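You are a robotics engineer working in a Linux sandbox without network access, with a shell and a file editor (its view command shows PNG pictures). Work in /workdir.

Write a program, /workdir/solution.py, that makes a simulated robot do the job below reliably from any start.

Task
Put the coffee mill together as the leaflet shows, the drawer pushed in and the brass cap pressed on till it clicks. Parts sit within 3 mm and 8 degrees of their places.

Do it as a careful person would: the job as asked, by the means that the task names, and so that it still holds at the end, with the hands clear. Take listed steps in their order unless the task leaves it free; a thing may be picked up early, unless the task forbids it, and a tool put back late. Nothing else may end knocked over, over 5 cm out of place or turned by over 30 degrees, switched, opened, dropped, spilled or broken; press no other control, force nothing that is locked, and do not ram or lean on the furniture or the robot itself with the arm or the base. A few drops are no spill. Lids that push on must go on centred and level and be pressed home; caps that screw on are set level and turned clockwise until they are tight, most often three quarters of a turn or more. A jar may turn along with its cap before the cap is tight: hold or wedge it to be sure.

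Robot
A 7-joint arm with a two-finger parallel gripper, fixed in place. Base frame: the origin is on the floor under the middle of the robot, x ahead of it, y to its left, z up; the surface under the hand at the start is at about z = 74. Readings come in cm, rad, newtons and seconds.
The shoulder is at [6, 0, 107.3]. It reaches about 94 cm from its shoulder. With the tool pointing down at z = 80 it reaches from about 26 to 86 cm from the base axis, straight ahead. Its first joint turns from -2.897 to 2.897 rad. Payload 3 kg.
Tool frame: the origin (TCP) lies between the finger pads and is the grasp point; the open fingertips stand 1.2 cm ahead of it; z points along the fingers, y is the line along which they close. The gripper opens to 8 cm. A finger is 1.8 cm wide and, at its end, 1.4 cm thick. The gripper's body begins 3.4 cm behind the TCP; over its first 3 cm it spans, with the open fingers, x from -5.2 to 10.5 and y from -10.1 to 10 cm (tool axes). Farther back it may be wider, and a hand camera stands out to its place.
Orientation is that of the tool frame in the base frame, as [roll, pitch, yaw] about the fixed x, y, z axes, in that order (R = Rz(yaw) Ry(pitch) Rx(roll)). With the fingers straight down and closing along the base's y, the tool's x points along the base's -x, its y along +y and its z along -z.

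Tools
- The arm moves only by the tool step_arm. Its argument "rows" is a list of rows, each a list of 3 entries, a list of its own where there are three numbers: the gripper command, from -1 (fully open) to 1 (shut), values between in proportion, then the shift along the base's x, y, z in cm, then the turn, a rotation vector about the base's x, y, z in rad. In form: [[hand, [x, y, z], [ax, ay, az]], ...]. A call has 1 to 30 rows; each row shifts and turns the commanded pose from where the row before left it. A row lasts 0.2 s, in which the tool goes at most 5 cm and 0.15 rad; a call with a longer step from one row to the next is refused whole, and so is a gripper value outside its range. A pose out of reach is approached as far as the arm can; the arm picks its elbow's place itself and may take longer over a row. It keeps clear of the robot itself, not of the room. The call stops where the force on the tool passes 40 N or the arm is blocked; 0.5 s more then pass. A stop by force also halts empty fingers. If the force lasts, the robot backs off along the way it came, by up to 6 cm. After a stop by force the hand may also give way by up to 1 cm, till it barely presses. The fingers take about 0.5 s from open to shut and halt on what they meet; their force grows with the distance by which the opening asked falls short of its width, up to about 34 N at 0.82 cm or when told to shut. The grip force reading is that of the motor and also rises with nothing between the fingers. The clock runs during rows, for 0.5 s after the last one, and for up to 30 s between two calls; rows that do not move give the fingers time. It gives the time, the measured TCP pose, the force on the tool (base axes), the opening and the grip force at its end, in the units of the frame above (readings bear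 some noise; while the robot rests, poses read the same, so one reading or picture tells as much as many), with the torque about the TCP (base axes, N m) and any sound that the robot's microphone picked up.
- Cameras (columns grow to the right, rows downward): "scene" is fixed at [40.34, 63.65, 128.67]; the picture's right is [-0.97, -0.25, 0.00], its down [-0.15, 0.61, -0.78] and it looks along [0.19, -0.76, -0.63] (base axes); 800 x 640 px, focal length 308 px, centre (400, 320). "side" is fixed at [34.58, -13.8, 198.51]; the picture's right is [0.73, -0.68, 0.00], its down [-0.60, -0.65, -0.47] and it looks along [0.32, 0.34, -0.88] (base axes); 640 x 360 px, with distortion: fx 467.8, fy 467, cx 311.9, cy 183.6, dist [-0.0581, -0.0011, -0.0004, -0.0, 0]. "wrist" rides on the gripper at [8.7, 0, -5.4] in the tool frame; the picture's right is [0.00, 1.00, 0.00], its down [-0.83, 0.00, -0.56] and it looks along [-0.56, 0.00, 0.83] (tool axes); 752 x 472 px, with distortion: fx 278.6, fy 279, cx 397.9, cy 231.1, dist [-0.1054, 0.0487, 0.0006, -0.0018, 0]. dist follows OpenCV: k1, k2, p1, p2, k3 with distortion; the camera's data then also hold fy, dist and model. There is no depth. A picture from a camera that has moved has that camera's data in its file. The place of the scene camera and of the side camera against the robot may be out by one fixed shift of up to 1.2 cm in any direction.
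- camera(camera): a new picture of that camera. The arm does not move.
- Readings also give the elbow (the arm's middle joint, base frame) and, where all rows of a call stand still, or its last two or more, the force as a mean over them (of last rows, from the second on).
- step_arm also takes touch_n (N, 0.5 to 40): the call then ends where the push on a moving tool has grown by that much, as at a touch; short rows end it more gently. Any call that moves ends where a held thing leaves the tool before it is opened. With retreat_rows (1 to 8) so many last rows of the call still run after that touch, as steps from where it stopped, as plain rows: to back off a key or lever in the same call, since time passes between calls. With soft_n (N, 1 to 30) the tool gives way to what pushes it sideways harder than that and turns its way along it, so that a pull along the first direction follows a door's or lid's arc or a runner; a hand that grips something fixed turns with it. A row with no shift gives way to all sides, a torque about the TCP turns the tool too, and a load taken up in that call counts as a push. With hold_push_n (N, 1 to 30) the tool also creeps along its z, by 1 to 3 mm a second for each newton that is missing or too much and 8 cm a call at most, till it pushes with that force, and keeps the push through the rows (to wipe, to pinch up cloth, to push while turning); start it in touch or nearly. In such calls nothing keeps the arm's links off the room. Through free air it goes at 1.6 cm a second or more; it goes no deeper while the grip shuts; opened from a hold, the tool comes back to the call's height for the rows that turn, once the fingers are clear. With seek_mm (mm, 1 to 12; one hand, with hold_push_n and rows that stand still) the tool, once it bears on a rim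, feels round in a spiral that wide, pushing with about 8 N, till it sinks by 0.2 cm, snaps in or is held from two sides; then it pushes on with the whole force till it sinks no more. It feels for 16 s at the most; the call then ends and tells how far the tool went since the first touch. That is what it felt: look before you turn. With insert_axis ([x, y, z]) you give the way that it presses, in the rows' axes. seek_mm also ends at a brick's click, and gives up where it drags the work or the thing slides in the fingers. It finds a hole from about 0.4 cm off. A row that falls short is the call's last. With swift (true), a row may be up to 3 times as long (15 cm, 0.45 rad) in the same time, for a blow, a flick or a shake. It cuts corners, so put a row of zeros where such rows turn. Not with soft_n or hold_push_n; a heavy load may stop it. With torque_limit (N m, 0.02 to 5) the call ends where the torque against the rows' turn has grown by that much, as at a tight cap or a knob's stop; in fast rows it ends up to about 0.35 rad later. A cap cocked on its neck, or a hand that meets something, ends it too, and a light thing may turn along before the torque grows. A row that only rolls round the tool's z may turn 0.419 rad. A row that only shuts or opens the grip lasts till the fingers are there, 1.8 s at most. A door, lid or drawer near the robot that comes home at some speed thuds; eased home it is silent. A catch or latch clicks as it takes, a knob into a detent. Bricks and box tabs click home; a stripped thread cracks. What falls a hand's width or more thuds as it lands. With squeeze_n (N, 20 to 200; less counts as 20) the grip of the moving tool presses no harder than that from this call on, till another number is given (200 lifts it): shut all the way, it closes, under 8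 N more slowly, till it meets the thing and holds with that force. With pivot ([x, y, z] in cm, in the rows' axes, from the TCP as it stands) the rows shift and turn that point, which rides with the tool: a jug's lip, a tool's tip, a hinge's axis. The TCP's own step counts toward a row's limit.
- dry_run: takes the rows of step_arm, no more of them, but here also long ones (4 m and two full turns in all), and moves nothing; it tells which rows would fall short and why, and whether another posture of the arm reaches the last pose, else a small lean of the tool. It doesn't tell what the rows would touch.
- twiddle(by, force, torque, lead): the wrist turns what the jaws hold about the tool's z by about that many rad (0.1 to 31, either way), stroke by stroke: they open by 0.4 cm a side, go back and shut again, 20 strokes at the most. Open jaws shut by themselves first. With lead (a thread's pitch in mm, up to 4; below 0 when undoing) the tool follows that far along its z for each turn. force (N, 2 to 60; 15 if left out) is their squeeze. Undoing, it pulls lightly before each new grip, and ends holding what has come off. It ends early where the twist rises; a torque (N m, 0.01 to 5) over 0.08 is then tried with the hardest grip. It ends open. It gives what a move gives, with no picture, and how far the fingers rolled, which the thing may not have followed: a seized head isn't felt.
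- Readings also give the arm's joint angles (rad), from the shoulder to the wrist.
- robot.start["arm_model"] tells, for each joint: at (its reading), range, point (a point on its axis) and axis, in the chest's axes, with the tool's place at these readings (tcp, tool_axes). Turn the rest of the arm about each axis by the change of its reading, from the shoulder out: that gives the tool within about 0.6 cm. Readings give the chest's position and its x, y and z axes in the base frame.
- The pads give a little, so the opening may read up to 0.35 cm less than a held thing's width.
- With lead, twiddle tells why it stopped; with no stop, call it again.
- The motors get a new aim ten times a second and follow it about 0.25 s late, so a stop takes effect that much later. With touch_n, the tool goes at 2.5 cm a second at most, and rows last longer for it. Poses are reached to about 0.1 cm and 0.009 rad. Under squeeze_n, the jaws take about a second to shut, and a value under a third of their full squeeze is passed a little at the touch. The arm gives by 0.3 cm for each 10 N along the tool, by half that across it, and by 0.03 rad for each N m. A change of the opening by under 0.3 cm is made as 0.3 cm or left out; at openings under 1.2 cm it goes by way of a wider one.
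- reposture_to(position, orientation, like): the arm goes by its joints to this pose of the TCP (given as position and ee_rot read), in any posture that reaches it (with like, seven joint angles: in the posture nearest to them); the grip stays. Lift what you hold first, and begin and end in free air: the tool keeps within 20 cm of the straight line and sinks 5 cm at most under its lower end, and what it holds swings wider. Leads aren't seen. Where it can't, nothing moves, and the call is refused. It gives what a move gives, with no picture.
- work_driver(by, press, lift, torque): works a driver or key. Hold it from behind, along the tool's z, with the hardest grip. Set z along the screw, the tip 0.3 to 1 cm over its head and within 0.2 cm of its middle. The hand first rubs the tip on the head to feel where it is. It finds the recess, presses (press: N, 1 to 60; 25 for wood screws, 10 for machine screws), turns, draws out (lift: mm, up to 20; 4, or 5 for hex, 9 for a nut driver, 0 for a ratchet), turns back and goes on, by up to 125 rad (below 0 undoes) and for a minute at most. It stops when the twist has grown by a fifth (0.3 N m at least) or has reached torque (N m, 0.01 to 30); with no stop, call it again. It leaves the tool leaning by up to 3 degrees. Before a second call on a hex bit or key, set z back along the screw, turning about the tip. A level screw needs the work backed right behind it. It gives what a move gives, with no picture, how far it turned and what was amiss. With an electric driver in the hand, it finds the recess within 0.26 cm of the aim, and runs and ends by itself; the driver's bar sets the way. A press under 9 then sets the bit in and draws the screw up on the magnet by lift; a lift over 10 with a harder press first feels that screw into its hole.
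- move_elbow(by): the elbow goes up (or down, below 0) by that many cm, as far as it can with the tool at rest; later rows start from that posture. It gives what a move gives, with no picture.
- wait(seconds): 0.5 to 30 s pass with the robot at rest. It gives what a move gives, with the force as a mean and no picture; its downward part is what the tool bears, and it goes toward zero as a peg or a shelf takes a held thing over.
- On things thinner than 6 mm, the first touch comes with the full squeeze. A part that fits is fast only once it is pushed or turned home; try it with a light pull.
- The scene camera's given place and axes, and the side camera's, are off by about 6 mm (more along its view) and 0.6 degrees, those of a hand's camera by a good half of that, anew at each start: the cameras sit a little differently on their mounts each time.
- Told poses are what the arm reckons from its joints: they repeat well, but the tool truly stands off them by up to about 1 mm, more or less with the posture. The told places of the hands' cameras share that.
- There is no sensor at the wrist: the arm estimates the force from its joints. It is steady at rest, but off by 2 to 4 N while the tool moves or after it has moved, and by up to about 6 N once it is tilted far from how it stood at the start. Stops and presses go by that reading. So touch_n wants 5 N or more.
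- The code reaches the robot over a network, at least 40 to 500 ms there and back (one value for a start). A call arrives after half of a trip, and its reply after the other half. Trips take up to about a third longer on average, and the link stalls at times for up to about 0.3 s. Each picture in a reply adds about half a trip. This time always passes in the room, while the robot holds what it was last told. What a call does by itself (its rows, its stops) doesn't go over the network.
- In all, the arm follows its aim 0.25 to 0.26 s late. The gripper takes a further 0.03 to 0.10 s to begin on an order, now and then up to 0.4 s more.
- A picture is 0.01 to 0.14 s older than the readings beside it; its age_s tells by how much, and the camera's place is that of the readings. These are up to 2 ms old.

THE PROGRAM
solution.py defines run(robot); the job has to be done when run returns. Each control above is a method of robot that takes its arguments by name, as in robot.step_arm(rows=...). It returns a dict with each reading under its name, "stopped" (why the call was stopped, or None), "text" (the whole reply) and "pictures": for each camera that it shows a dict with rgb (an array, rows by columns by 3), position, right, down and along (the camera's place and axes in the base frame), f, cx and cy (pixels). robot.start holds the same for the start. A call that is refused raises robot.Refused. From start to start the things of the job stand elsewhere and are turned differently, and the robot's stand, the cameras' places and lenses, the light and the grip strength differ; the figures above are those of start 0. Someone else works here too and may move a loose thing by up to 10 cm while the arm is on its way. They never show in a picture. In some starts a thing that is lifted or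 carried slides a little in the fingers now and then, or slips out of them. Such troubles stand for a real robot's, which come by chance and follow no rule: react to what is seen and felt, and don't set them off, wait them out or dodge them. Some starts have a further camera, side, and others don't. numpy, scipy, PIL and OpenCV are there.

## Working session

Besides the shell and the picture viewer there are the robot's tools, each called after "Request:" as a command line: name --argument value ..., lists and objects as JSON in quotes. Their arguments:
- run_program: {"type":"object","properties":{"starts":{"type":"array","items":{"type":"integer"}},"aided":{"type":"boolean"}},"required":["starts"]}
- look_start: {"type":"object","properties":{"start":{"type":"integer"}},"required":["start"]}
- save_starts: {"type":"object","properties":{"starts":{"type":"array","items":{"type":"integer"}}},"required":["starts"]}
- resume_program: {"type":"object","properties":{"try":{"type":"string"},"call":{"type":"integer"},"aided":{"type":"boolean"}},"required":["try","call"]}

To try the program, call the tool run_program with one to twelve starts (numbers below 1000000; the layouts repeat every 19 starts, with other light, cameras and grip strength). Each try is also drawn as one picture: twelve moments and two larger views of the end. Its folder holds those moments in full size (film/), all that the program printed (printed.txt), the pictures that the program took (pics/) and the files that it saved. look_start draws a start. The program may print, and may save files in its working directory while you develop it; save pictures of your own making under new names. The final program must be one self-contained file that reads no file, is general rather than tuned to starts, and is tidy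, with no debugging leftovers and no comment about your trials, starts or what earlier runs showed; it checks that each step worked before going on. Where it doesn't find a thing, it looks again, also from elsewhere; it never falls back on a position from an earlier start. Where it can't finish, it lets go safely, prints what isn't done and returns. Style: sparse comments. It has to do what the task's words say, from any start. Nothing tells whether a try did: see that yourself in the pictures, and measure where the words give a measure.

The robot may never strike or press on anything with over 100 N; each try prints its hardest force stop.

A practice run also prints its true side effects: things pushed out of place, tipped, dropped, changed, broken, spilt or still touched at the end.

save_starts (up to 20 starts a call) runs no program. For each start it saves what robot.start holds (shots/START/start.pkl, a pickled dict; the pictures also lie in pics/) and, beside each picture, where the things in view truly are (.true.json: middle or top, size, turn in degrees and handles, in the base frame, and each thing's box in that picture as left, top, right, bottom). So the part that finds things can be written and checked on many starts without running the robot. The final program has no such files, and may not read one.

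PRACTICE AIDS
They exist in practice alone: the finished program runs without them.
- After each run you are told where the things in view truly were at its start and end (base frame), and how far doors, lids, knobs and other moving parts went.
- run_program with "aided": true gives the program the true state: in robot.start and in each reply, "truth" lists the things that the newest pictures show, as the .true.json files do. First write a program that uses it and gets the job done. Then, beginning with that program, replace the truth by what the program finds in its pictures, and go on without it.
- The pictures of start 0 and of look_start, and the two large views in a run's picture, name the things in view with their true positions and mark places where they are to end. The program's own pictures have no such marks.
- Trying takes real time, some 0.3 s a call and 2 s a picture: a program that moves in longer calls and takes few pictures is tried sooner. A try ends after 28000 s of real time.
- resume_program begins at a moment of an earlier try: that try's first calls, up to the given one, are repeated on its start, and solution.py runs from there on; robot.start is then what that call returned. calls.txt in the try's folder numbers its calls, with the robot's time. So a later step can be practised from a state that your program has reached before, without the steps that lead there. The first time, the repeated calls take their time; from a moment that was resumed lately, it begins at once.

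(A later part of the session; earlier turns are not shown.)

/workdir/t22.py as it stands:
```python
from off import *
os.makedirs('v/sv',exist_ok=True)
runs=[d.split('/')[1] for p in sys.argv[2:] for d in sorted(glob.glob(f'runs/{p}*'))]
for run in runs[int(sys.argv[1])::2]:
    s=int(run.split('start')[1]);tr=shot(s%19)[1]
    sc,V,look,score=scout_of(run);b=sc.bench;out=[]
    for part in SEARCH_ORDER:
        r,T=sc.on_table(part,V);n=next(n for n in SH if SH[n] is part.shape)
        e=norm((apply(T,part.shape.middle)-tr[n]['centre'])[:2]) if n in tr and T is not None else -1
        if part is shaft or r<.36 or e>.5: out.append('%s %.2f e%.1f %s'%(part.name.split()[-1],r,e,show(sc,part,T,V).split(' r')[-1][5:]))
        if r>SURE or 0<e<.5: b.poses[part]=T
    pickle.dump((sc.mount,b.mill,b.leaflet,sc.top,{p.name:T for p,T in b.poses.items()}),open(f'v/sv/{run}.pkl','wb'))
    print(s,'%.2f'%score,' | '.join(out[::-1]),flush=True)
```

```bash
cd /workdir; cat src/3_vision.py
```

```text
# Pictures

# Middle and half range of log green, log red/green and log green/blue, relative to the table's.
COLOURS = {
    "copper": ((-0.9, 0.72, 0.8), (1.2, 0.33, 0.8)),
    "oak": ((-0.95, 0.28, 0.65), (1.25, 0.17, 0.8)),
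    "brass": ((-0.6, 0.2, 1.3), (0.95, 0.17, 0.85)),
    "beech": ((-0.6, 0.2, 0.5), (0.7, 0.1, 0.45)),
    "iron": ((-1.15, 0.0, 0.1), (0.7, 0.12, 0.4)),
    "black": ((-1.9, 0.03, 0.05), (1.0, 0.17, 0.45)),
    "paper": ((0.2, -0.04, -0.14), (0.55, 0.06, 0.105)),
    "table": ((-0.2, 0.0, 0.02), (0.6, 0.045, 0.075)),
}
ON_TABLE = (1, 1, 0, 0, 0, 0.2)
ANYHOW = (1, 1, 1, 0.3, 0.3, 0.3)
MOUNTING = (0.4, 0.4, 0.4, 0.01, 0.01, 0.01)
CELL = 0.5


def sample(image, pixels, mode=cv2.INTER_LINEAR):
    flat = pixels.reshape(-1, pixels.shape[-2], 2).astype(np.float32)
    return cv2.remap(image, flat, None, mode).reshape(pixels.shape[:-1] + image.shape[2:])


def blur(image, sigma):
    return cv2.GaussianBlur(image.astype(np.float32), (0, 0), sigma)


def peaks(scores, points, apart, count):
    """The best of the points, no two of them closer than apart."""
    scores, points = scores.ravel().copy(), points.reshape(-1, 3)
    for _ in range(count):
        best = scores.argmax()
        if scores[best] <= 0:
            return
        yield scores[best], points[best]
        scores[norm(points - points[best], axis=1) < apart] = 0


def camera_pose(picture):
    pose = shift(*picture["position"])
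    pose[:3, :3] = Rotation.from_matrix(np.array([picture["right"], picture["down"], picture["along"]]).T).as_matrix()
    return pose


class View:
    def __init__(self, picture, mount=np.eye(4), tool=None, opening=0.0):
        self.image = blur(picture["rgb"], 0.6)
        self.size = np.array(self.image.shape[1::-1])
        self.focal = np.array([picture["f"], picture.get("fy", picture["f"])])
        self.centre = np.array([picture["cx"], picture["cy"]])
        self.distortion = picture.get("dist", np.zeros(5))
        self.told = camera_pose(picture)
        self.pose = self.told @ mount
        self.tool, self.opening = tool, opening
        self.hand = [] if tool is None else [(PALM, tool)] + [
            (FINGER, tool @ turn(z=side) @ shift(y=opening / 2)) for side in (0, np.pi)]
        self.free = self.uncovered([])
        dy, dx = np.gradient(self.image, axis=(0, 1))
        tensor = blur(np.dstack([(dx * dx).sum(2), (dx * dy).sum(2), (dy * dy).sum(2)]), 1.5)
        self.grain = tensor / (tensor[..., :1] + tensor[..., 2:] + 25)    # the way that edges run, and how clearly

    @property
    def eye(self):
        return self.pose[:3, 3]

    def project(self, points, correction=np.eye(4)):
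        local = apply(inv(self.pose @ correction), points)
        x, y = np.moveaxis(local[..., :2] / np.maximum(local[..., 2:], 1e-3), -1, 0).clip(-3, 3)
        k1, k2, p1, p2, k3 = self.distortion
        r = x * x + y * y
        gain = 1 + r * (k1 + r * (k2 + r * k3))
        bent = [x * gain + 2 * p1 * x * y + p2 * (r + 2 * x * x),
                y * gain + 2 * p2 * x * y + p1 * (r + 2 * y * y)]
        return np.stack(bent, -1) * self.focal + self.centre

    def sees(self, points, others):
        pixels = self.project(points)
        seen = ((pixels > 4) & (pixels < self.size - 5)).all(1)
        for shape, pose in self.hand + others:
            back = inv(pose)
            seen &= ~shape.hides(apply(back, self.eye), apply(back, points))
        return seen

    def uncovered(self, others, above=0.0):
        """1 where neither the hand shows nor, above that height, one of the others."""
        mask = np.ones(self.image.shape[:2], np.float32)
        for shape, pose in self.hand + others:
            points = apply(pose, shape.cloud)
            points = points[(unit(points - self.eye) @ self.pose[:3, 2] > 0.4) & (points[:, 2] > above)]
            if len(points) > 2:
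                cv2.fillConvexPoly(mask, cv2.convexHull(self.project(points).astype(np.int32)), 0)
        return cv2.erode(mask, np.ones((7, 7)))

    def balance(self, table_points, others):
        """Rates each pixel for each material, by its colour against the table's."""
        red, green, blue = np.moveaxis(np.log(self.image + 8), -1, 0)
        colour = np.dstack([green, red - green, green - blue])
        pixels = self.project(table_points)
        bare = sample(self.uncovered(others), pixels) > 0.99
        colour -= np.median(sample(colour, pixels)[bare] if bare.sum() > 50 else colour.reshape(-1, 3), 0)
        self.likeness = {name: np.exp(-np.square(np.square((colour - np.float32(middle)) / np.float32(half))).sum(2))
                         for name, (middle, half) in COLOURS.items()}
        around = np.log(cv2.medianBlur(self.image[..., 1].astype(np.uint8), 61) + np.float32(8))
        grey = (abs(colour[..., 1]) < 0.12) & (abs(colour[..., 2]) < 0.35)
        self.likeness["steel"] = np.clip(abs(green - around) / 0.3 - 0.2, 0, 1) * grey
        for glinting in ("steel", "iron"):
            self.likeness[glinting] = np.maximum(self.likeness[glinting], self.likeness["paper"])

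    def outline(self, shape, pose, others, spacing=2.5):
        """A shape's visible edge points, in its own frame, and their normals in the picture."""
        eye = apply(inv(pose), self.eye)
        points, tangents = shape.outline(eye, spacing * norm(eye - shape.middle) / self.focal[0])
        seen = self.sees(apply(pose, points), others)
        points, tangents = points[seen], tangents[seen]
        along = unit(self.project(apply(pose, points + 0.01 * tangents)) - self.project(apply(pose, points)))
        return points, along[:, ::-1] * [1, -1]

    def edges_near(self, pixels, normals, reach):
        """Offset along each normal to the likeliest edge, and that edge's contrast."""
        steps = np.arange(-reach - 1, reach + 1.01, 0.25)
        profile = sample(self.image, pixels[:, None] + normals[:, None] * steps[:, None], cv2.INTER_CUBIC)
        slope = norm(profile[:, 4:] - profile[:, :-4], axis=2) / np.sqrt(3)
        before, here, after, steps = slope[:, :-2], slope[:, 1:-1], slope[:, 2:], steps[3:-3]
        merit = ((here >= before) & (here > after)) * np.sqrt(here) * np.exp(-0.8 * (steps / reach)**2)
        best = np.arange(len(pixels)), merit.argmax(1)
        fine = 0.125 * (before - after)[best] / np.minimum((before - 2 * here + after)[best], -1e-6)
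        return steps[best[1]] + fine.clip(-0.25, 0.25), here[best] * (merit[best] > 0)


def fit(shape, pose, views, spread, others=(), reach=0.3, frame=None):
    """Moves a shape until its edges lie on the pictures' edges, which are sought up to reach away.

    spread is how far each of x, y, z and the three turns may be off, in frame; six more
    numbers free the camera's mounting too. Gives the pose and the mounting's correction.
    """
    frame = shift(*apply(pose, shape.middle)) if frame is None else frame
    local = inv(frame) @ pose
    spread = np.r_[spread, np.zeros(12 - len(spread))]
    axes = np.diag(spread)[spread > 0]

    def unpack(x):
        numbers = x @ axes
        return frame @ twist(numbers[:6]) @ local, twist(numbers[6:])

    def misses(x):
        moved, correction = unpack(x)
        return np.concatenate([((view.project(apply(moved, points), correction) - found) * normals).sum(1)
                               for view, points, normals, found in matches])

    x = np.zeros(len(axes))
    for share in (1, 0.7, 0.4, 0.2, 0):
        moved, correction = unpack(x)
        matches, trust, spans = [], [], []
        for view in views:
            points, normals = view.outline(shape, moved, list(others))
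            if len(points):
                span = min(1.5 + share * reach * view.focal[0] / norm(view.eye - frame[:3, 3]), 16)
                pixels = view.project(apply(moved, points), correction)
                offset, contrast = view.edges_near(pixels, normals, span)
                matches.append((view, points, normals, pixels + normals * offset[:, None]))
                trust += list(np.clip((contrast - 2) / 10, 0, 1))
                spans += [span] * len(points)
        if not matches:
            break
        jacobian = np.array([misses(x + nudge) for nudge in 1e-3 * np.eye(len(x))]).T
        jacobian = (jacobian - misses(x)[:, None]) / 1e-3
        for scale in (0.6, 0.4, 0.25, 0.25):
            miss = misses(x)
            weighted = jacobian.T * trust / (1 + (miss / spans / scale)**2)
            x = x - np.linalg.solve(weighted @ jacobian + np.eye(len(x)), weighted @ miss + x)
    return unpack(x)


def agreement(shape, pose, views, others=(), within=1.0):
    """The share of a shape's visible edges that the pictures show."""
    hits = [np.zeros(5)]
    for view in views:
        points, normals = view.outline(shape, pose, list(others))
        if len(points):
            offset, contrast = view.edges_near(view.project(apply(pose, points)), normals, 3 * within)
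            hits.append((abs(offset) < within) & (contrast > 3))
    return np.concatenate(hits).mean()


def best_of(rated):
    return max(rated, key=lambda found: found[0], default=(0.0, None))


def best_fit(shape, starts, views, spread, others, frame=None):
    """Of the fits from several starting poses, the one that the views bear out best: (agreement, pose)."""
    fits = [fit(shape, start, views, spread, others, reach, frame)[0] for start in starts for reach in (0.15, 0.4)]
    return best_of((agreement(shape, pose, views, others), pose) for pose in fits)


def colour_match(points, materials, offsets, views, masks):
    """How well the pictures show these materials at these points, for each offset of them."""
    materials = np.broadcast_to(materials, len(points))
    match = np.ones(len(offsets))
    for material in set(materials) - {""}:
        chosen = points[materials == material]
        votes, seen = 0, 0.15 * len(chosen) * len(views)**0.5
        for view, mask in zip(views, masks):
            pixels = view.project(offsets[:, None] + chosen)
            weight = sample(mask, pixels)
            votes += (weight * sample(view.likeness[material], pixels)).sum(1)
            seen += weight.sum(1)
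        match *= (votes / seen)**(len(chosen) / (materials != "").sum())
    return match


def colouring(shape, pose, views, others):
    """How well the visible part of a shape shows each of its colours."""
    points, materials = apply(pose, (shape.skin + 0.05 * shape.skin_normals)[:300]), shape.skin_materials[:300]
    votes, counts = np.zeros((2, len(points)))
    for view in views:
        seen, pixels = view.sees(points, others + [(shape, pose)]), view.project(points)
        for material in set(materials) - {""}:
            chosen = seen & (materials == material)
            votes += chosen * sample(view.likeness[material], pixels)
            counts += chosen
    match = float(counts.any())
    for material in set(materials[counts > 0]):
        chosen = materials == material
        share = votes[chosen].mean() / (counts[chosen].mean() + 0.02 * len(views))
        match *= share**(counts[chosen].sum() / counts.sum())
    return match


def exposure(shape, pose, views, others):
    """1 if three of the views would show most of the shape from close by."""
    points = apply(pose, shape.skin[:100])
    shares = [view.sees(points, others).mean() * min(1, 35 / norm(view.eye - points[0])) for view in views]
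    return min(1, np.mean(sorted(shares)[-3:]) / 0.7)


def plan_view(material, area, views, masks):
    return colour_match(np.zeros((1, 3)), material, area.reshape(-1, 3), views, masks).reshape(area.shape[:2])


def leading(rated, count, share=0.5):
    rated = sorted(rated, key=lambda each: -each[0])
    return [pose for score, pose in rated[:count] if score > share * rated[0][0]]


def by_colour(shape, poses, area, allowed, views, others):
    """Guesses (score, pose) at where on the area the shape lies in one of the poses."""
    steps = np.array([area[1, 0] - area[0, 0], area[0, 1] - area[0, 0], CELL * UP])
    cells = [(apply(pose, shape.skin[:80]) @ inv(steps) + [0.5, 0.5, 1e-6]) // 1 for pose in poses]
    heights = CELL * np.arange(0.5, np.max(cells, (0, 1))[2] + 1)
    materials, masks = shape.skin_materials[:80], [view.uncovered(others) for view in views]
    seen = np.full(area.shape[:2] + heights.shape, 0.15 * len(views)**0.5, np.float32)
    votes = {material: np.zeros_like(seen) for material in set(materials) - {""}}
    for (level, height), (view, mask) in itertools.product(enumerate(heights), zip(views, masks)):
        pixels = view.project(area + height * UP)
        weight = sample(mask, pixels)
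        seen[..., level] += weight
        for material in votes:
            votes[material][..., level] += weight * sample(view.likeness[material], pixels)
    least, count = (0.3, 8) if len(poses) > 1 else (0.0, 45)
    likely = allowed & (maximum_filter(blur(sum(votes.values())[..., 1] / seen[..., 1], 1), 7) > least)
    columns, strides = np.flatnonzero(likely)[:, None] * len(heights), np.array(seen.strides) // seen.itemsize
    for pose, offsets in zip(poses, cells) if likely.any() else []:
        scores = 1.0
        for material in votes:
            index = columns + (offsets[materials == material] @ strides).astype(int)
            share = votes[material].take(index, mode="clip").sum(1) / seen.take(index, mode="clip").sum(1)
            scores *= share**(index.shape[1] / (materials != "").sum())
        yield from ((score, shift(*place) @ pose) for score, place in peaks(scores, area[likely], 2.5, count))


def by_edges(shape, guess, offsets, views, others):
    """Shifts a guess by the offset that suits the pictures' edges and colours best: (score, pose)."""
    edges = [np.zeros((len(offsets), 8 * len(views)))]
    for view in views:
        points, normals = view.outline(shape, guess, others, spacing=6)
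        if len(points):
            xx, xy, yy = np.moveaxis(sample(view.grain, view.project(offsets[:, None] + apply(guess, points))), -1, 0)
            x, y = normals.T
            edges.append(np.maximum((xx - yy) * (x * x - y * y) + 4 * xy * x * y, 0))
    masks = [view.free for view in views]
    colour = colour_match(apply(guess, shape.skin[:40]), shape.skin_materials[:40], offsets, views, masks)
    scores = np.hstack(edges).mean(1) * (0.5 + colour)
    return scores.max(), shift(*offsets[scores.argmax()]) @ guess


def track(shape, pose, view, others):
    """Where a held shape is now. The farther it seems to have slid, the more plainly that has to show."""
    def support(each):
        return agreement(shape, each, [view], others, 2.0) * (0.5 + colouring(shape, each, [view], others))

    def doubt(each):
        return 1.15 + 0.4 * min(1, norm(apply(each - pose, shape.skin[:50]), axis=1).max())

    def gripped(each):
        x, y, z = apply(inv(view.tool) @ each, shape.cloud).T
        return ((abs(x) < 0.9) & (abs(z) < FINGERTIP) & (abs(y) > view.opening / 2 - 0.25)).any()

    pads = shift(*view.tool[:3, 3]) @ turn(z=heading(view.tool[:, 1]) - QUARTER)
    sags = [pads @ shift(z=z) @ turn(y=y) @ inv(pads) @ pose for z in (0, -0.4) for y in (0, -0.15, 0.15)]
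    offsets = corners(np.arange(-2.6, 2.7, 0.2), [0], np.arange(-1.6, 1.7, 0.2)) @ pads[:3, :3].T
    slides = [by_edges(shape, pads @ turn(y=y) @ inv(pads) @ pose, offsets, [view], others)
              for y in np.arange(-0.48, 0.5, 0.06)]
    spread = (0.3, 0.01, 0.3, 0.002, 0.1, 0.1 * (shape in (DRAWER, CRANK)))
    fits = [best_fit(shape, [start], [view], spread, others, pads)[1] for start in sags + leading(slides, 6)]
    return best_of([(support(pose), pose)] + [(support(each) / doubt(each), each) for each in fits if gripped(each)])[1]


def table_top(area, views, others):
    """Which points of the grid lie on the table."""
    bare = plan_view("table", area, views, [view.uncovered(others) for view in views])
    _, labels, sizes, _ = cv2.connectedComponentsWithStats((blur(bare, 2) > 0.4).astype(np.uint8))
    points = cv2.findNonZero((labels == 1 + sizes[1:, cv2.CC_STAT_AREA].argmax()).astype(np.uint8))
    top = cv2.fillConvexPoly(np.zeros(bare.shape, np.uint8), cv2.convexHull(points), 1)
    return cv2.erode(top, np.ones((17, 17))) > 0


def find_leaflet(mill, views):
    """Looks behind the mill for the lower edge of a white board."""
    others = [(MILL, mill)]
    masks = [view.uncovered(others) for view in views]
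    places = apply(mill, grid(np.arange(10, 32.0), np.arange(-24, 24.0)).reshape(-1, 3))
    inside = grid([0.4], np.arange(-20, 21.0), 2.0).reshape(-1, 3)
    outside = np.r_[inside - [1.4, 0, 0.7], corners([1.0] * 5, (-22.5, 22.5), [3.0])]
    guesses = []
    for yaw in heading(mill[:, 0]) + np.arange(-0.3, 0.31, 0.04):
        white, around = (colour_match(apply(turn(z=yaw), points), "paper", places, views, masks)
                         for points in (inside, outside))
        guesses.append(((white - around).max(), shift(*places[(white - around).argmax()]) @ turn(z=yaw)))
    return fit(LEAFLET, max(guesses, key=lambda guess: guess[0])[1], views, ON_TABLE, others, 1.0)[0]


def mill_candidates(view):
    """Places where a brown top with a dark socket stands on a light table."""
    points = grid(np.arange(-50, 100, 0.5), np.arange(-100, 100, 0.5), TABLE + 7.6)
    red, green, blue = np.moveaxis(np.log(sample(view.image, view.project(points)) + 6), -1, 0)
    brown = (red - green > 0.15) & (red - green < 0.9) & (red - blue > 0.25) & (green < 4.9)

    def around(image, inner, outer):
        offsets = np.arange(-outer, outer + 0.1, 0.5)
        radius = np.hypot(*np.meshgrid(offsets, offsets))
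        kernel = (radius >= inner) & (radius <= outer)
        return cv2.filter2D(image.astype(np.float32), -1, kernel / kernel.sum())

    socket = np.clip(around(red, 2.5, 4.5) - around(red, 0, 1.5), 0, 2)
    table = around((green > 4.4) & ~brown, 12, 16)
    within_reach = abs(norm(points[..., :2], axis=-1) - 62) < 30
    scores = around(brown, 2.5, 5)**3 * socket * table * within_reach
    return [(score, point - 7.6 * UP) for score, point in peaks(scores, points, 8, 3)]
```

```bash
cd /workdir; head -20 off.py; (python t22.py 0 041 033 > v/o0.txt 2>&1 &) ; python t22.py 1 041 033 > v/o1.txt 2>&1; sleep 20; cat v/o0.txt v/o1.txt
```

```text
from lib import *
import time
def pics(run):
    d='runs/'+run;calls=[int(l.split()[0]) for l in open(d+'/calls.txt') if 'camera' in l]
    P=sorted(glob.glob(d+'/pics/*_wrist.png'));out={}
    for c,p in zip([0]+calls,P):
        j=json.load(open(p[:-3]+'json'));j['rgb']=cv2.imread(p)[...,::-1].copy();out[c]=j
    return out
class FakeArm: pass
def scout_of(run):
    """A Scout as after the survey, without the closer looks."""
    P=pics(run);C=camera_pose(P[0]);sc=Scout.__new__(Scout)
    # the start pose is fingers down; the camera's place in the tool is about (8.7, 0, -5.4)
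    T=pointing(heading(C[:3,2]));T[:3,3]=C[:3,3]-T[:3,:3]@[8.7,0,-5.35];sc.to_tool=inv(C)@T;sc.mount=np.eye(4)
    view=lambda c,op=8.0:View(P[c],sc.mount,camera_pose(P[c])@sc.to_tool,op)
    ks=sorted(P)[2:11];V=[view(c) for c in ks]
    M=recognise_mill(V[0])[1];s,mill=sc.calibrate(shift(z=TABLE-M[2,3])@M,V)
    sc.area = apply(mill, grid(np.arange(-40, 30, 0.5), np.arange(-54, 54, 0.5)))
    sc.bare = apply(mill, grid(np.arange(-28, 15, 1.5), np.arange(-44, 44, 1.5)).reshape(-1, 3))
    for v in V: v.balance(sc.bare,[(MILL,mill)])
2010 0.85 shaft 0.53 e0.1 a0.88 c0.62 x1.00
2012 0.86 shaft 0.57 e0.1 a0.90 c0.66 x1.00
2014 0.86 shaft 0.31 e0.0 a0.70 c0.33 x1.00
2016 0.85 shaft 0.56 e0.0 a0.90 c0.64 x1.00
2018 0.86 shaft 0.52 e0.1 a0.87 c0.60 x1.00
2000 0.87 shaft 0.52 e0.0 a0.88 c0.59 x1.00
2002 0.88 shaft 0.49 e0.0 a0.85 c0.56 x1.00
2004 0.85 shaft 0.53 e0.0 a0.85 c0.63 x1.00
2006 0.83 shaft 0.51 e0.1 a0.85 c0.61 x1.00
2008 0.87 shaft 0.47 e0.0 a0.83 c0.54 x1.00
2011 0.88 shaft 0.50 e0.0 a0.85 c0.57 x1.00
2013 0.87 shaft 0.51 e0.0 a0.87 c0.58 x1.00
2015 0.82 shaft 0.43 e0.1 a0.80 c0.49 x1.00
2017 0.82 shaft 0.47 e0.1 a0.80 c0.57 x1.00
2026 0.84 shaft 0.51 e0.0 a0.87 c0.57 x1.00
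2001 0.88 shaft 0.51 e0.0 a0.87 c0.57 x1.00
2003 0.86 shaft 0.48 e0.0 a0.83 c0.56 x1.00
2005 0.87 shaft 0.48 e0.1 a0.81 c0.58 x1.00
2007 0.83 shaft 0.48 e0.0 a0.84 c0.54 x1.00
2009 0.85 shaft 0.54 e0.0 a0.87 c0.64 x1.00
```

```bash
cd /workdir; cat src/*.py > solution.py; python -c "import solution" && awk 'length>120' solution.py; grep -n "open(\|pickle\|imwrite\|truth" solution.py | grep -v "arm.open\|def open\|self.open"; wc -l solution.py; python -m pyflakes solution.py 2>&1 | head
```

```text
1687 solution.py
python3.13: No module named pyflakes
```

Request:
run_program --starts '[2014,3000,3001,3002,3003,3004,3005,3006,3007,3008,3009]'

```text
start 2014: the program ran to its end; ended at 1095 s after 506 calls; force stops 0; side effects: none; picture: runs/048_start2014/film.png
truly, at the start (base frame, cm): mill drawer middle [40.7, 29.1, 76.0], turned 161.0 degrees; ring burr middle [66.8, 40.9, 75.3], turned 75.0 degrees; burr shaft middle [62.8, 45.8, 79.5], turned -38.0 degrees; brass hopper middle [85.6, 27.4, 76.3], turned -67.0 degrees; copper cover middle [61.4, 13.3, 75.0], turned 5.0 degrees; black collar middle [75.8, 19.6, 74.6], turned 61.0 degrees; crank middle [85.8, 1.8, 75.5], turned -67.0 degrees; brass cap middle [52.2, 19.9, 74.9], turned -28.0 degrees
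truly, at the end (base frame, cm): mill drawer middle [59.1, 32.2, 77.0], turned -45.0 degrees; ring burr middle [60.4, 33.7, 81.4], turned 75.0 degrees; burr shaft middle [60.4, 33.7, 85.6], turned -45.0 degrees; brass hopper middle [60.5, 33.6, 83.9], turned -51.0 degrees; copper cover middle [60.4, 33.7, 86.6], turned 8.0 degrees; black collar middle [60.4, 33.7, 88.3], turned 61.0 degrees; crank middle [62.9, 31.2, 90.2], turned -45.0 degrees; brass cap middle [60.4, 33.7, 91.0], turned -37.0 degrees; leaflet middle [75.8, 57.6, 87.3], turned -34.0 degrees
The drawer is in place.
The ring burr is in place.
The burr shaft is in place.
The hopper is in place.
The cover is in place.
The collar is in place.
The crank slipped out of the fingers.
The crank slipped out of the fingers.
The crank is in place.
The cap is in place.
The coffee mill is put together.

start 3000: the program ran to its end; ended at 607 s after 349 calls; force stops 0; side effects: none; picture: runs/048_start3000/film.png
truly, at the start (base frame, cm): mill drawer middle [45.4, 19.8, 76.0], turned -156.0 degrees; ring burr middle [44.0, -4.4, 75.3], turned 66.0 degrees; burr shaft middle [65.4, 7.7, 79.5], turned -89.0 degrees; brass hopper middle [71.4, -29.9, 76.3], turned -42.0 degrees; copper cover middle [50.7, 3.0, 75.0], turned 93.0 degrees; black collar middle [38.5, -16.1, 74.6], turned -141.0 degrees; crank middle [58.1, -22.5, 75.5], turned 134.0 degrees; brass cap middle [77.1, -12.6, 74.9], turned -128.0 degrees
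truly, at the end (base frame, cm): mill drawer middle [59.5, -9.0, 77.0], turned -90.0 degrees; ring burr middle [61.6, -9.0, 81.4], turned 63.0 degrees; brass hopper middle [61.6, -9.0, 83.9], turned -27.0 degrees; copper cover middle [61.6, -9.0, 86.6], turned 97.0 degrees; black collar middle [61.7, -9.0, 88.3], turned -145.0 degrees; crank middle [61.6, -12.6, 90.2], turned -90.0 degrees; brass cap middle [61.6, -9.0, 91.0], turned 171.0 degrees; leaflet middle [93.2, -0.5, 87.3], turned -97.0 degrees
The drawer is in place.
The ring burr is in place.
The burr shaft is in place.
The hopper is in place.
The cover is in place.
The collar is in place.
The crank is in place.
The cap is in place.
The coffee mill is put together.

start 3001: the program ran to its end; ended at 614 s after 329 calls; force stops 0; side effects: none; picture: runs/048_start3001/film.png
truly, at the start (base frame, cm): mill drawer middle [9.2, 76.6, 76.0], turned -80.0 degrees; ring burr middle [-11.0, 75.6, 75.3], turned -1.0 degrees; burr shaft middle [3.8, 67.1, 79.5], turned -17.0 degrees; brass hopper middle [47.3, 59.0, 76.3], turned -109.0 degrees; copper cover middle [7.2, 52.8, 75.0], turned 142.0 degrees; black collar middle [26.6, 48.8, 74.6], turned -109.0 degrees; crank middle [23.2, 78.0, 75.5], turned -4.0 degrees; brass cap middle [9.9, 44.5, 74.9], turned -61.0 degrees
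truly, at the end (base frame, cm): mill drawer middle [19.1, 59.5, 77.0], turned 0.0 degrees; ring burr middle [19.0, 61.6, 81.4], turned -2.0 degrees; burr shaft middle [19.0, 61.6, 85.6], turned -60.0 degrees; brass hopper middle [19.0, 61.6, 83.9], turned -105.0 degrees; copper cover middle [19.0, 61.6, 86.6], turned 142.0 degrees; black collar middle [19.0, 61.6, 88.3], turned -121.0 degrees; crank middle [22.6, 61.6, 90.2], turned 0.0 degrees; brass cap middle [19.0, 61.6, 91.0], turned -62.0 degrees; leaflet middle [25.8, 95.2, 87.3], turned -9.0 degrees
The drawer is in place.
The ring burr is in place.
The burr shaft is in place.
The hopper is in place.
The cover is in place.
The collar is in place.
The crank is in place.
The cap is in place.
The coffee mill is put together.

start 3002: the program ran to its end; ended at 932 s after 450 calls; force stops 0; side effects: none; picture: runs/048_start3002/film.png
truly, at the start (base frame, cm): mill drawer middle [40.7, 29.1, 76.0], turned 161.0 degrees; ring burr middle [66.8, 40.9, 75.3], turned 75.0 degrees; burr shaft middle [62.8, 45.8, 79.5], turned -38.0 degrees; brass hopper middle [85.6, 27.4, 76.3], turned -67.0 degrees; copper cover middle [61.4, 13.3, 75.0], turned 5.0 degrees; black collar middle [75.8, 19.6, 74.6], turned 61.0 degrees; crank middle [85.8, 1.8, 75.5], turned -67.0 degrees; brass cap middle [52.2, 19.9, 74.9], turned -28.0 degrees
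truly, at the end (base frame, cm): mill drawer middle [59.0, 32.2, 77.0], turned -45.0 degrees; ring burr middle [60.5, 33.7, 81.4], turned 75.0 degrees; burr shaft middle [60.6, 33.7, 85.6], turned -45.0 degrees; brass hopper middle [60.5, 33.8, 83.9], turned -50.0 degrees; copper cover middle [60.6, 33.7, 86.6], turned 8.0 degrees; black collar middle [60.6, 33.7, 88.3], turned 68.0 degrees; crank middle [63.2, 31.1, 90.2], turned -45.0 degrees; brass cap middle [60.6, 33.7, 91.0], turned -12.0 degrees; leaflet middle [75.8, 57.6, 87.3], turned -34.0 degrees
The ring burr slipped out of the fingers.
The cap slipped out of the fingers.
The drawer is in place.
The ring burr is in place.
The burr shaft is in place.
The hopper is in place.
The cover is in place.
The collar is in place.
The crank slipped out of the fingers.
The crank is in place.
The cap is in place.
The coffee mill is put together.

start 3003: the program ran to its end; ended at 564 s after 321 calls; force stops 0; side effects: none; picture: runs/048_start3003/film.png
truly, at the start (base frame, cm): mill drawer middle [39.1, 64.2, 76.0], turned -125.0 degrees; ring burr middle [30.6, 60.3, 75.3], turned 2.0 degrees; burr shaft middle [33.8, 54.9, 79.5], turned -62.0 degrees; brass hopper middle [34.5, 32.9, 76.3], turned 174.0 degrees; copper cover middle [51.7, 24.7, 75.0], turned -66.0 degrees; black collar middle [58.9, 51.3, 74.6], turned 50.0 degrees; crank middle [69.6, 23.1, 75.5], turned 175.0 degrees; brass cap middle [59.2, 44.0, 74.9], turned -69.0 degrees
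truly, at the end (base frame, cm): mill drawer middle [44.9, 46.4, 77.0], turned -45.0 degrees; ring burr middle [46.3, 47.8, 81.4], turned 1.0 degrees; burr shaft middle [46.3, 47.8, 85.6], turned -104.0 degrees; brass hopper middle [46.3, 47.7, 83.9], turned 172.0 degrees; copper cover middle [46.3, 47.8, 86.6], turned -67.0 degrees; black collar middle [46.3, 47.8, 88.3], turned 60.0 degrees; crank middle [48.9, 45.3, 90.2], turned -44.0 degrees; brass cap middle [46.3, 47.8, 91.0], turned -67.0 degrees; leaflet middle [66.1, 74.9, 87.3], turned -51.0 degrees
The drawer is in place.
The ring burr is in place.
The burr shaft is in place.
The hopper is in place.
The cover is in place.
The collar is in place.
The crank is in place.
The cap is in place.
The coffee mill is put together.

start 3004: the program ran to its end; ended at 686 s after 343 calls; force stops 0; side effects: none; picture: runs/048_start3004/film.png
truly, at the start (base frame, cm): mill drawer middle [64.5, 21.8, 76.0], turned 126.0 degrees; ring burr middle [57.5, -25.4, 75.3], turned -179.0 degrees; burr shaft middle [68.4, 7.5, 79.5], turned -124.0 degrees; brass hopper middle [56.9, 6.6, 76.3], turned 95.0 degrees; copper cover middle [50.1, -35.3, 75.0], turned -75.0 degrees; black collar middle [74.6, -17.9, 74.6], turned -47.0 degrees; crank middle [64.9, -28.8, 75.5], turned 108.0 degrees; brass cap middle [46.6, -8.1, 74.9], turned -79.0 degrees
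truly, at the end (base frame, cm): mill drawer middle [59.5, -9.0, 77.0], turned -90.0 degrees; ring burr middle [61.5, -9.0, 81.4], turned 179.0 degrees; burr shaft middle [61.5, -9.0, 85.6], turned -150.0 degrees; brass hopper middle [61.4, -9.0, 83.9], turned 94.0 degrees; copper cover middle [61.5, -9.1, 86.6], turned -83.0 degrees; black collar middle [61.5, -9.0, 88.3], turned -47.0 degrees; crank middle [61.5, -12.6, 90.2], turned -89.0 degrees; brass cap middle [61.5, -9.0, 91.0], turned -80.0 degrees; leaflet middle [94.3, -18.1, 87.3], turned -91.0 degrees
The drawer is in place.
The ring burr is in place.
The burr shaft is in place.
The hopper is in place.
The cover is in place.
The collar is in place.
The crank is in place.
The cap is in place.
The coffee mill is put together.

start 3005: the program ran to its end; ended at 566 s after 299 calls; force stops 0; side effects: none; picture: runs/048_start3005/film.png
truly, at the start (base frame, cm): mill drawer middle [54.9, 4.9, 76.0], turned -6.0 degrees; ring burr middle [45.4, -27.2, 75.3], turned 9.0 degrees; burr shaft middle [57.4, -11.0, 79.5], turned -65.0 degrees; brass hopper middle [38.5, -39.2, 76.3], turned 179.0 degrees; copper cover middle [71.7, -28.6, 75.0], turned -59.0 degrees; black collar middle [65.7, -39.6, 74.6], turned 2.0 degrees; crank middle [54.8, -58.5, 75.5], turned 47.0 degrees; brass cap middle [45.0, -40.0, 74.9], turned 100.0 degrees
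truly, at the end (base frame, cm): mill drawer middle [59.5, -24.0, 77.0], turned -90.0 degrees; ring burr middle [61.5, -24.0, 81.4], turned 4.0 degrees; burr shaft middle [61.5, -24.1, 85.6], turned -89.0 degrees; brass hopper middle [61.5, -24.0, 83.9], turned -179.0 degrees; copper cover middle [61.5, -24.1, 86.6], turned -68.0 degrees; black collar middle [61.5, -24.1, 88.3], turned 4.0 degrees; crank middle [61.6, -27.7, 90.2], turned -89.0 degrees; brass cap middle [61.5, -24.2, 91.1], turned 92.0 degrees; leaflet middle [88.0, -21.7, 87.3], turned -90.0 degrees
The drawer is in place.
The ring burr is in place.
The burr shaft is in place.
The hopper is in place.
The cover is in place.
The collar is in place.
The crank is in place.
The cap is in place.
The coffee mill is put together.

start 3006: the program ran to its end; ended at 609 s after 341 calls; force stops 0; side effects: none; picture: runs/048_start3006/film.png
truly, at the start (base frame, cm): mill drawer middle [53.5, 1.3, 76.0], turned -173.0 degrees; ring burr middle [68.6, -6.9, 75.3], turned -126.0 degrees; burr shaft middle [78.3, -4.3, 79.5], turned -103.0 degrees; brass hopper middle [77.4, -52.9, 76.3], turned 104.0 degrees; copper cover middle [52.7, -22.3, 75.0], turned 150.0 degrees; black collar middle [81.7, -13.7, 74.6], turned 10.0 degrees; crank middle [81.2, -21.6, 75.5], turned -79.0 degrees; brass cap middle [64.6, -28.5, 74.9], turned -38.0 degrees
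truly, at the end (base frame, cm): mill drawer middle [69.5, -19.0, 77.0], turned -90.0 degrees; ring burr middle [71.5, -19.0, 81.4], turned -127.0 degrees; burr shaft middle [71.5, -19.0, 85.6], turned -90.0 degrees; brass hopper middle [71.5, -19.0, 83.9], turned 103.0 degrees; copper cover middle [71.5, -19.0, 86.6], turned 151.0 degrees; black collar middle [71.5, -19.0, 88.3], turned 8.0 degrees; crank middle [71.5, -22.6, 90.2], turned -90.0 degrees; brass cap middle [71.5, -19.0, 91.0], turned -36.0 degrees; leaflet middle [95.2, -13.4, 87.3], turned -91.0 degrees
The drawer is in place.
The ring burr is in place.
The burr shaft is in place.
The hopper is in place.
The cover is in place.
The collar is in place.
The crank is in place.
The cap is in place.
The coffee mill is put together.

start 3007: the program ran to its end; ended at 545 s after 311 calls; force stops 0; side effects: none; picture: runs/048_start3007/film.png
truly, at the start (base frame, cm): mill drawer middle [38.5, 3.5, 76.0], turned 121.0 degrees; ring burr middle [45.7, -7.0, 75.3], turned 86.0 degrees; burr shaft middle [58.4, 10.2, 79.5], turned -114.0 degrees; brass hopper middle [74.7, 1.4, 76.3], turned 39.0 degrees; copper cover middle [44.9, -23.3, 75.0], turned 106.0 degrees; black collar middle [63.2, -29.7, 74.6], turned -160.0 degrees; crank middle [50.5, -43.2, 75.5], turned 135.0 degrees; brass cap middle [71.9, -20.6, 74.9], turned -34.0 degrees
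truly, at the end (base frame, cm): mill drawer middle [59.5, -9.1, 77.0], turned -90.0 degrees; ring burr middle [61.5, -9.0, 81.4], turned 94.0 degrees; burr shaft middle [61.5, -9.0, 85.6], turned -149.0 degrees; brass hopper middle [61.5, -9.0, 83.9], turned 40.0 degrees; copper cover middle [61.5, -9.0, 86.6], turned 108.0 degrees; black collar middle [61.5, -9.0, 88.3], turned -156.0 degrees; crank middle [61.6, -12.6, 90.2], turned -89.0 degrees; brass cap middle [61.5, -9.1, 91.0], turned -32.0 degrees; leaflet middle [92.8, -10.2, 87.3], turned -95.0 degrees
The drawer is in place.
The ring burr is in place.
The burr shaft is in place.
The hopper is in place.
The cover is in place.
The collar is in place.
The crank is in place.
The cap is in place.
The coffee mill is put together.

start 3008: the program ran to its end; ended at 494 s after 286 calls; force stops 0; side effects: none; picture: runs/048_start3008/film.png
truly, at the start (base frame, cm): mill drawer middle [61.0, -0.8, 76.0], turned -19.0 degrees; ring burr middle [43.5, -2.2, 75.3], turned 21.0 degrees; burr shaft middle [51.5, -6.6, 79.5], turned -97.0 degrees; brass hopper middle [55.3, -43.1, 76.3], turned 49.0 degrees; copper cover middle [42.0, -62.1, 75.0], turned -69.0 degrees; black collar middle [47.3, -33.3, 74.6], turned 139.0 degrees; crank middle [42.1, -13.6, 75.5], turned 154.0 degrees; brass cap middle [56.4, -10.8, 74.9], turned -128.0 degrees
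truly, at the end (base frame, cm): mill drawer middle [54.5, -24.0, 77.0], turned -90.0 degrees; ring burr middle [56.5, -24.0, 81.4], turned 23.0 degrees; burr shaft middle [56.5, -24.1, 85.6], turned -89.0 degrees; brass hopper middle [56.6, -24.0, 83.9], turned 49.0 degrees; copper cover middle [56.6, -24.1, 86.6], turned -52.0 degrees; black collar middle [56.6, -24.1, 88.3], turned 144.0 degrees; crank middle [56.6, -27.7, 90.2], turned -89.0 degrees; brass cap middle [56.5, -24.1, 91.0], turned -128.0 degrees; leaflet middle [88.0, -26.1, 87.3], turned -85.0 degrees
The drawer is in place.
The ring burr is in place.
The burr shaft is in place.
The hopper is in place.
The cover is in place.
The collar is in place.
The crank is in place.
The cap is in place.
The coffee mill is put together.

start 3009: the program ran to its end; ended at 719 s after 346 calls; force stops 0; side effects: none; picture: runs/048_start3009/film.png
truly, at the start (base frame, cm): mill drawer middle [74.4, 7.0, 76.0], turned 72.0 degrees; ring burr middle [79.0, -11.3, 75.3], turned -123.0 degrees; burr shaft middle [53.6, -1.5, 79.5], turned -107.0 degrees; brass hopper middle [55.8, -37.4, 76.3], turned 16.0 degrees; copper cover middle [39.4, -14.4, 75.0], turned -169.0 degrees; black collar middle [53.3, -51.8, 74.6], turned 171.0 degrees; crank middle [51.8, -26.7, 75.5], turned -155.0 degrees; brass cap middle [65.5, -39.2, 74.9], turned 117.0 degrees
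truly, at the end (base frame, cm): mill drawer middle [59.5, -14.1, 77.0], turned -90.0 degrees; ring burr middle [61.5, -14.0, 81.4], turned -126.0 degrees; burr shaft middle [61.5, -14.0, 85.6], turned -89.0 degrees; brass hopper middle [61.5, -14.0, 83.9], turned 14.0 degrees; copper cover middle [61.5, -14.0, 86.6], turned -172.0 degrees; black collar middle [61.5, -14.0, 88.3], turned 171.0 degrees; crank middle [61.5, -17.6, 90.2], turned -89.0 degrees; brass cap middle [61.5, -14.0, 91.0], turned 118.0 degrees; leaflet middle [94.8, -16.6, 87.3], turned -87.0 degrees
The drawer is in place.
The ring burr is in place.
The burr shaft is in place.
The hopper is in place.
The cover is in place.
The collar is in place.
The crank is in place.
The cap is in place.
The coffee mill is put together.
```

```bash
cd /workdir; cp solution.py solution_048.py; rm -rf src_048; cp -r src src_048; du -sh runs | tail -1; df -h /workdir | tail -1
```

```text
5.0G	runs
/dev/vda        252G  7.8G   74G  10% /
```

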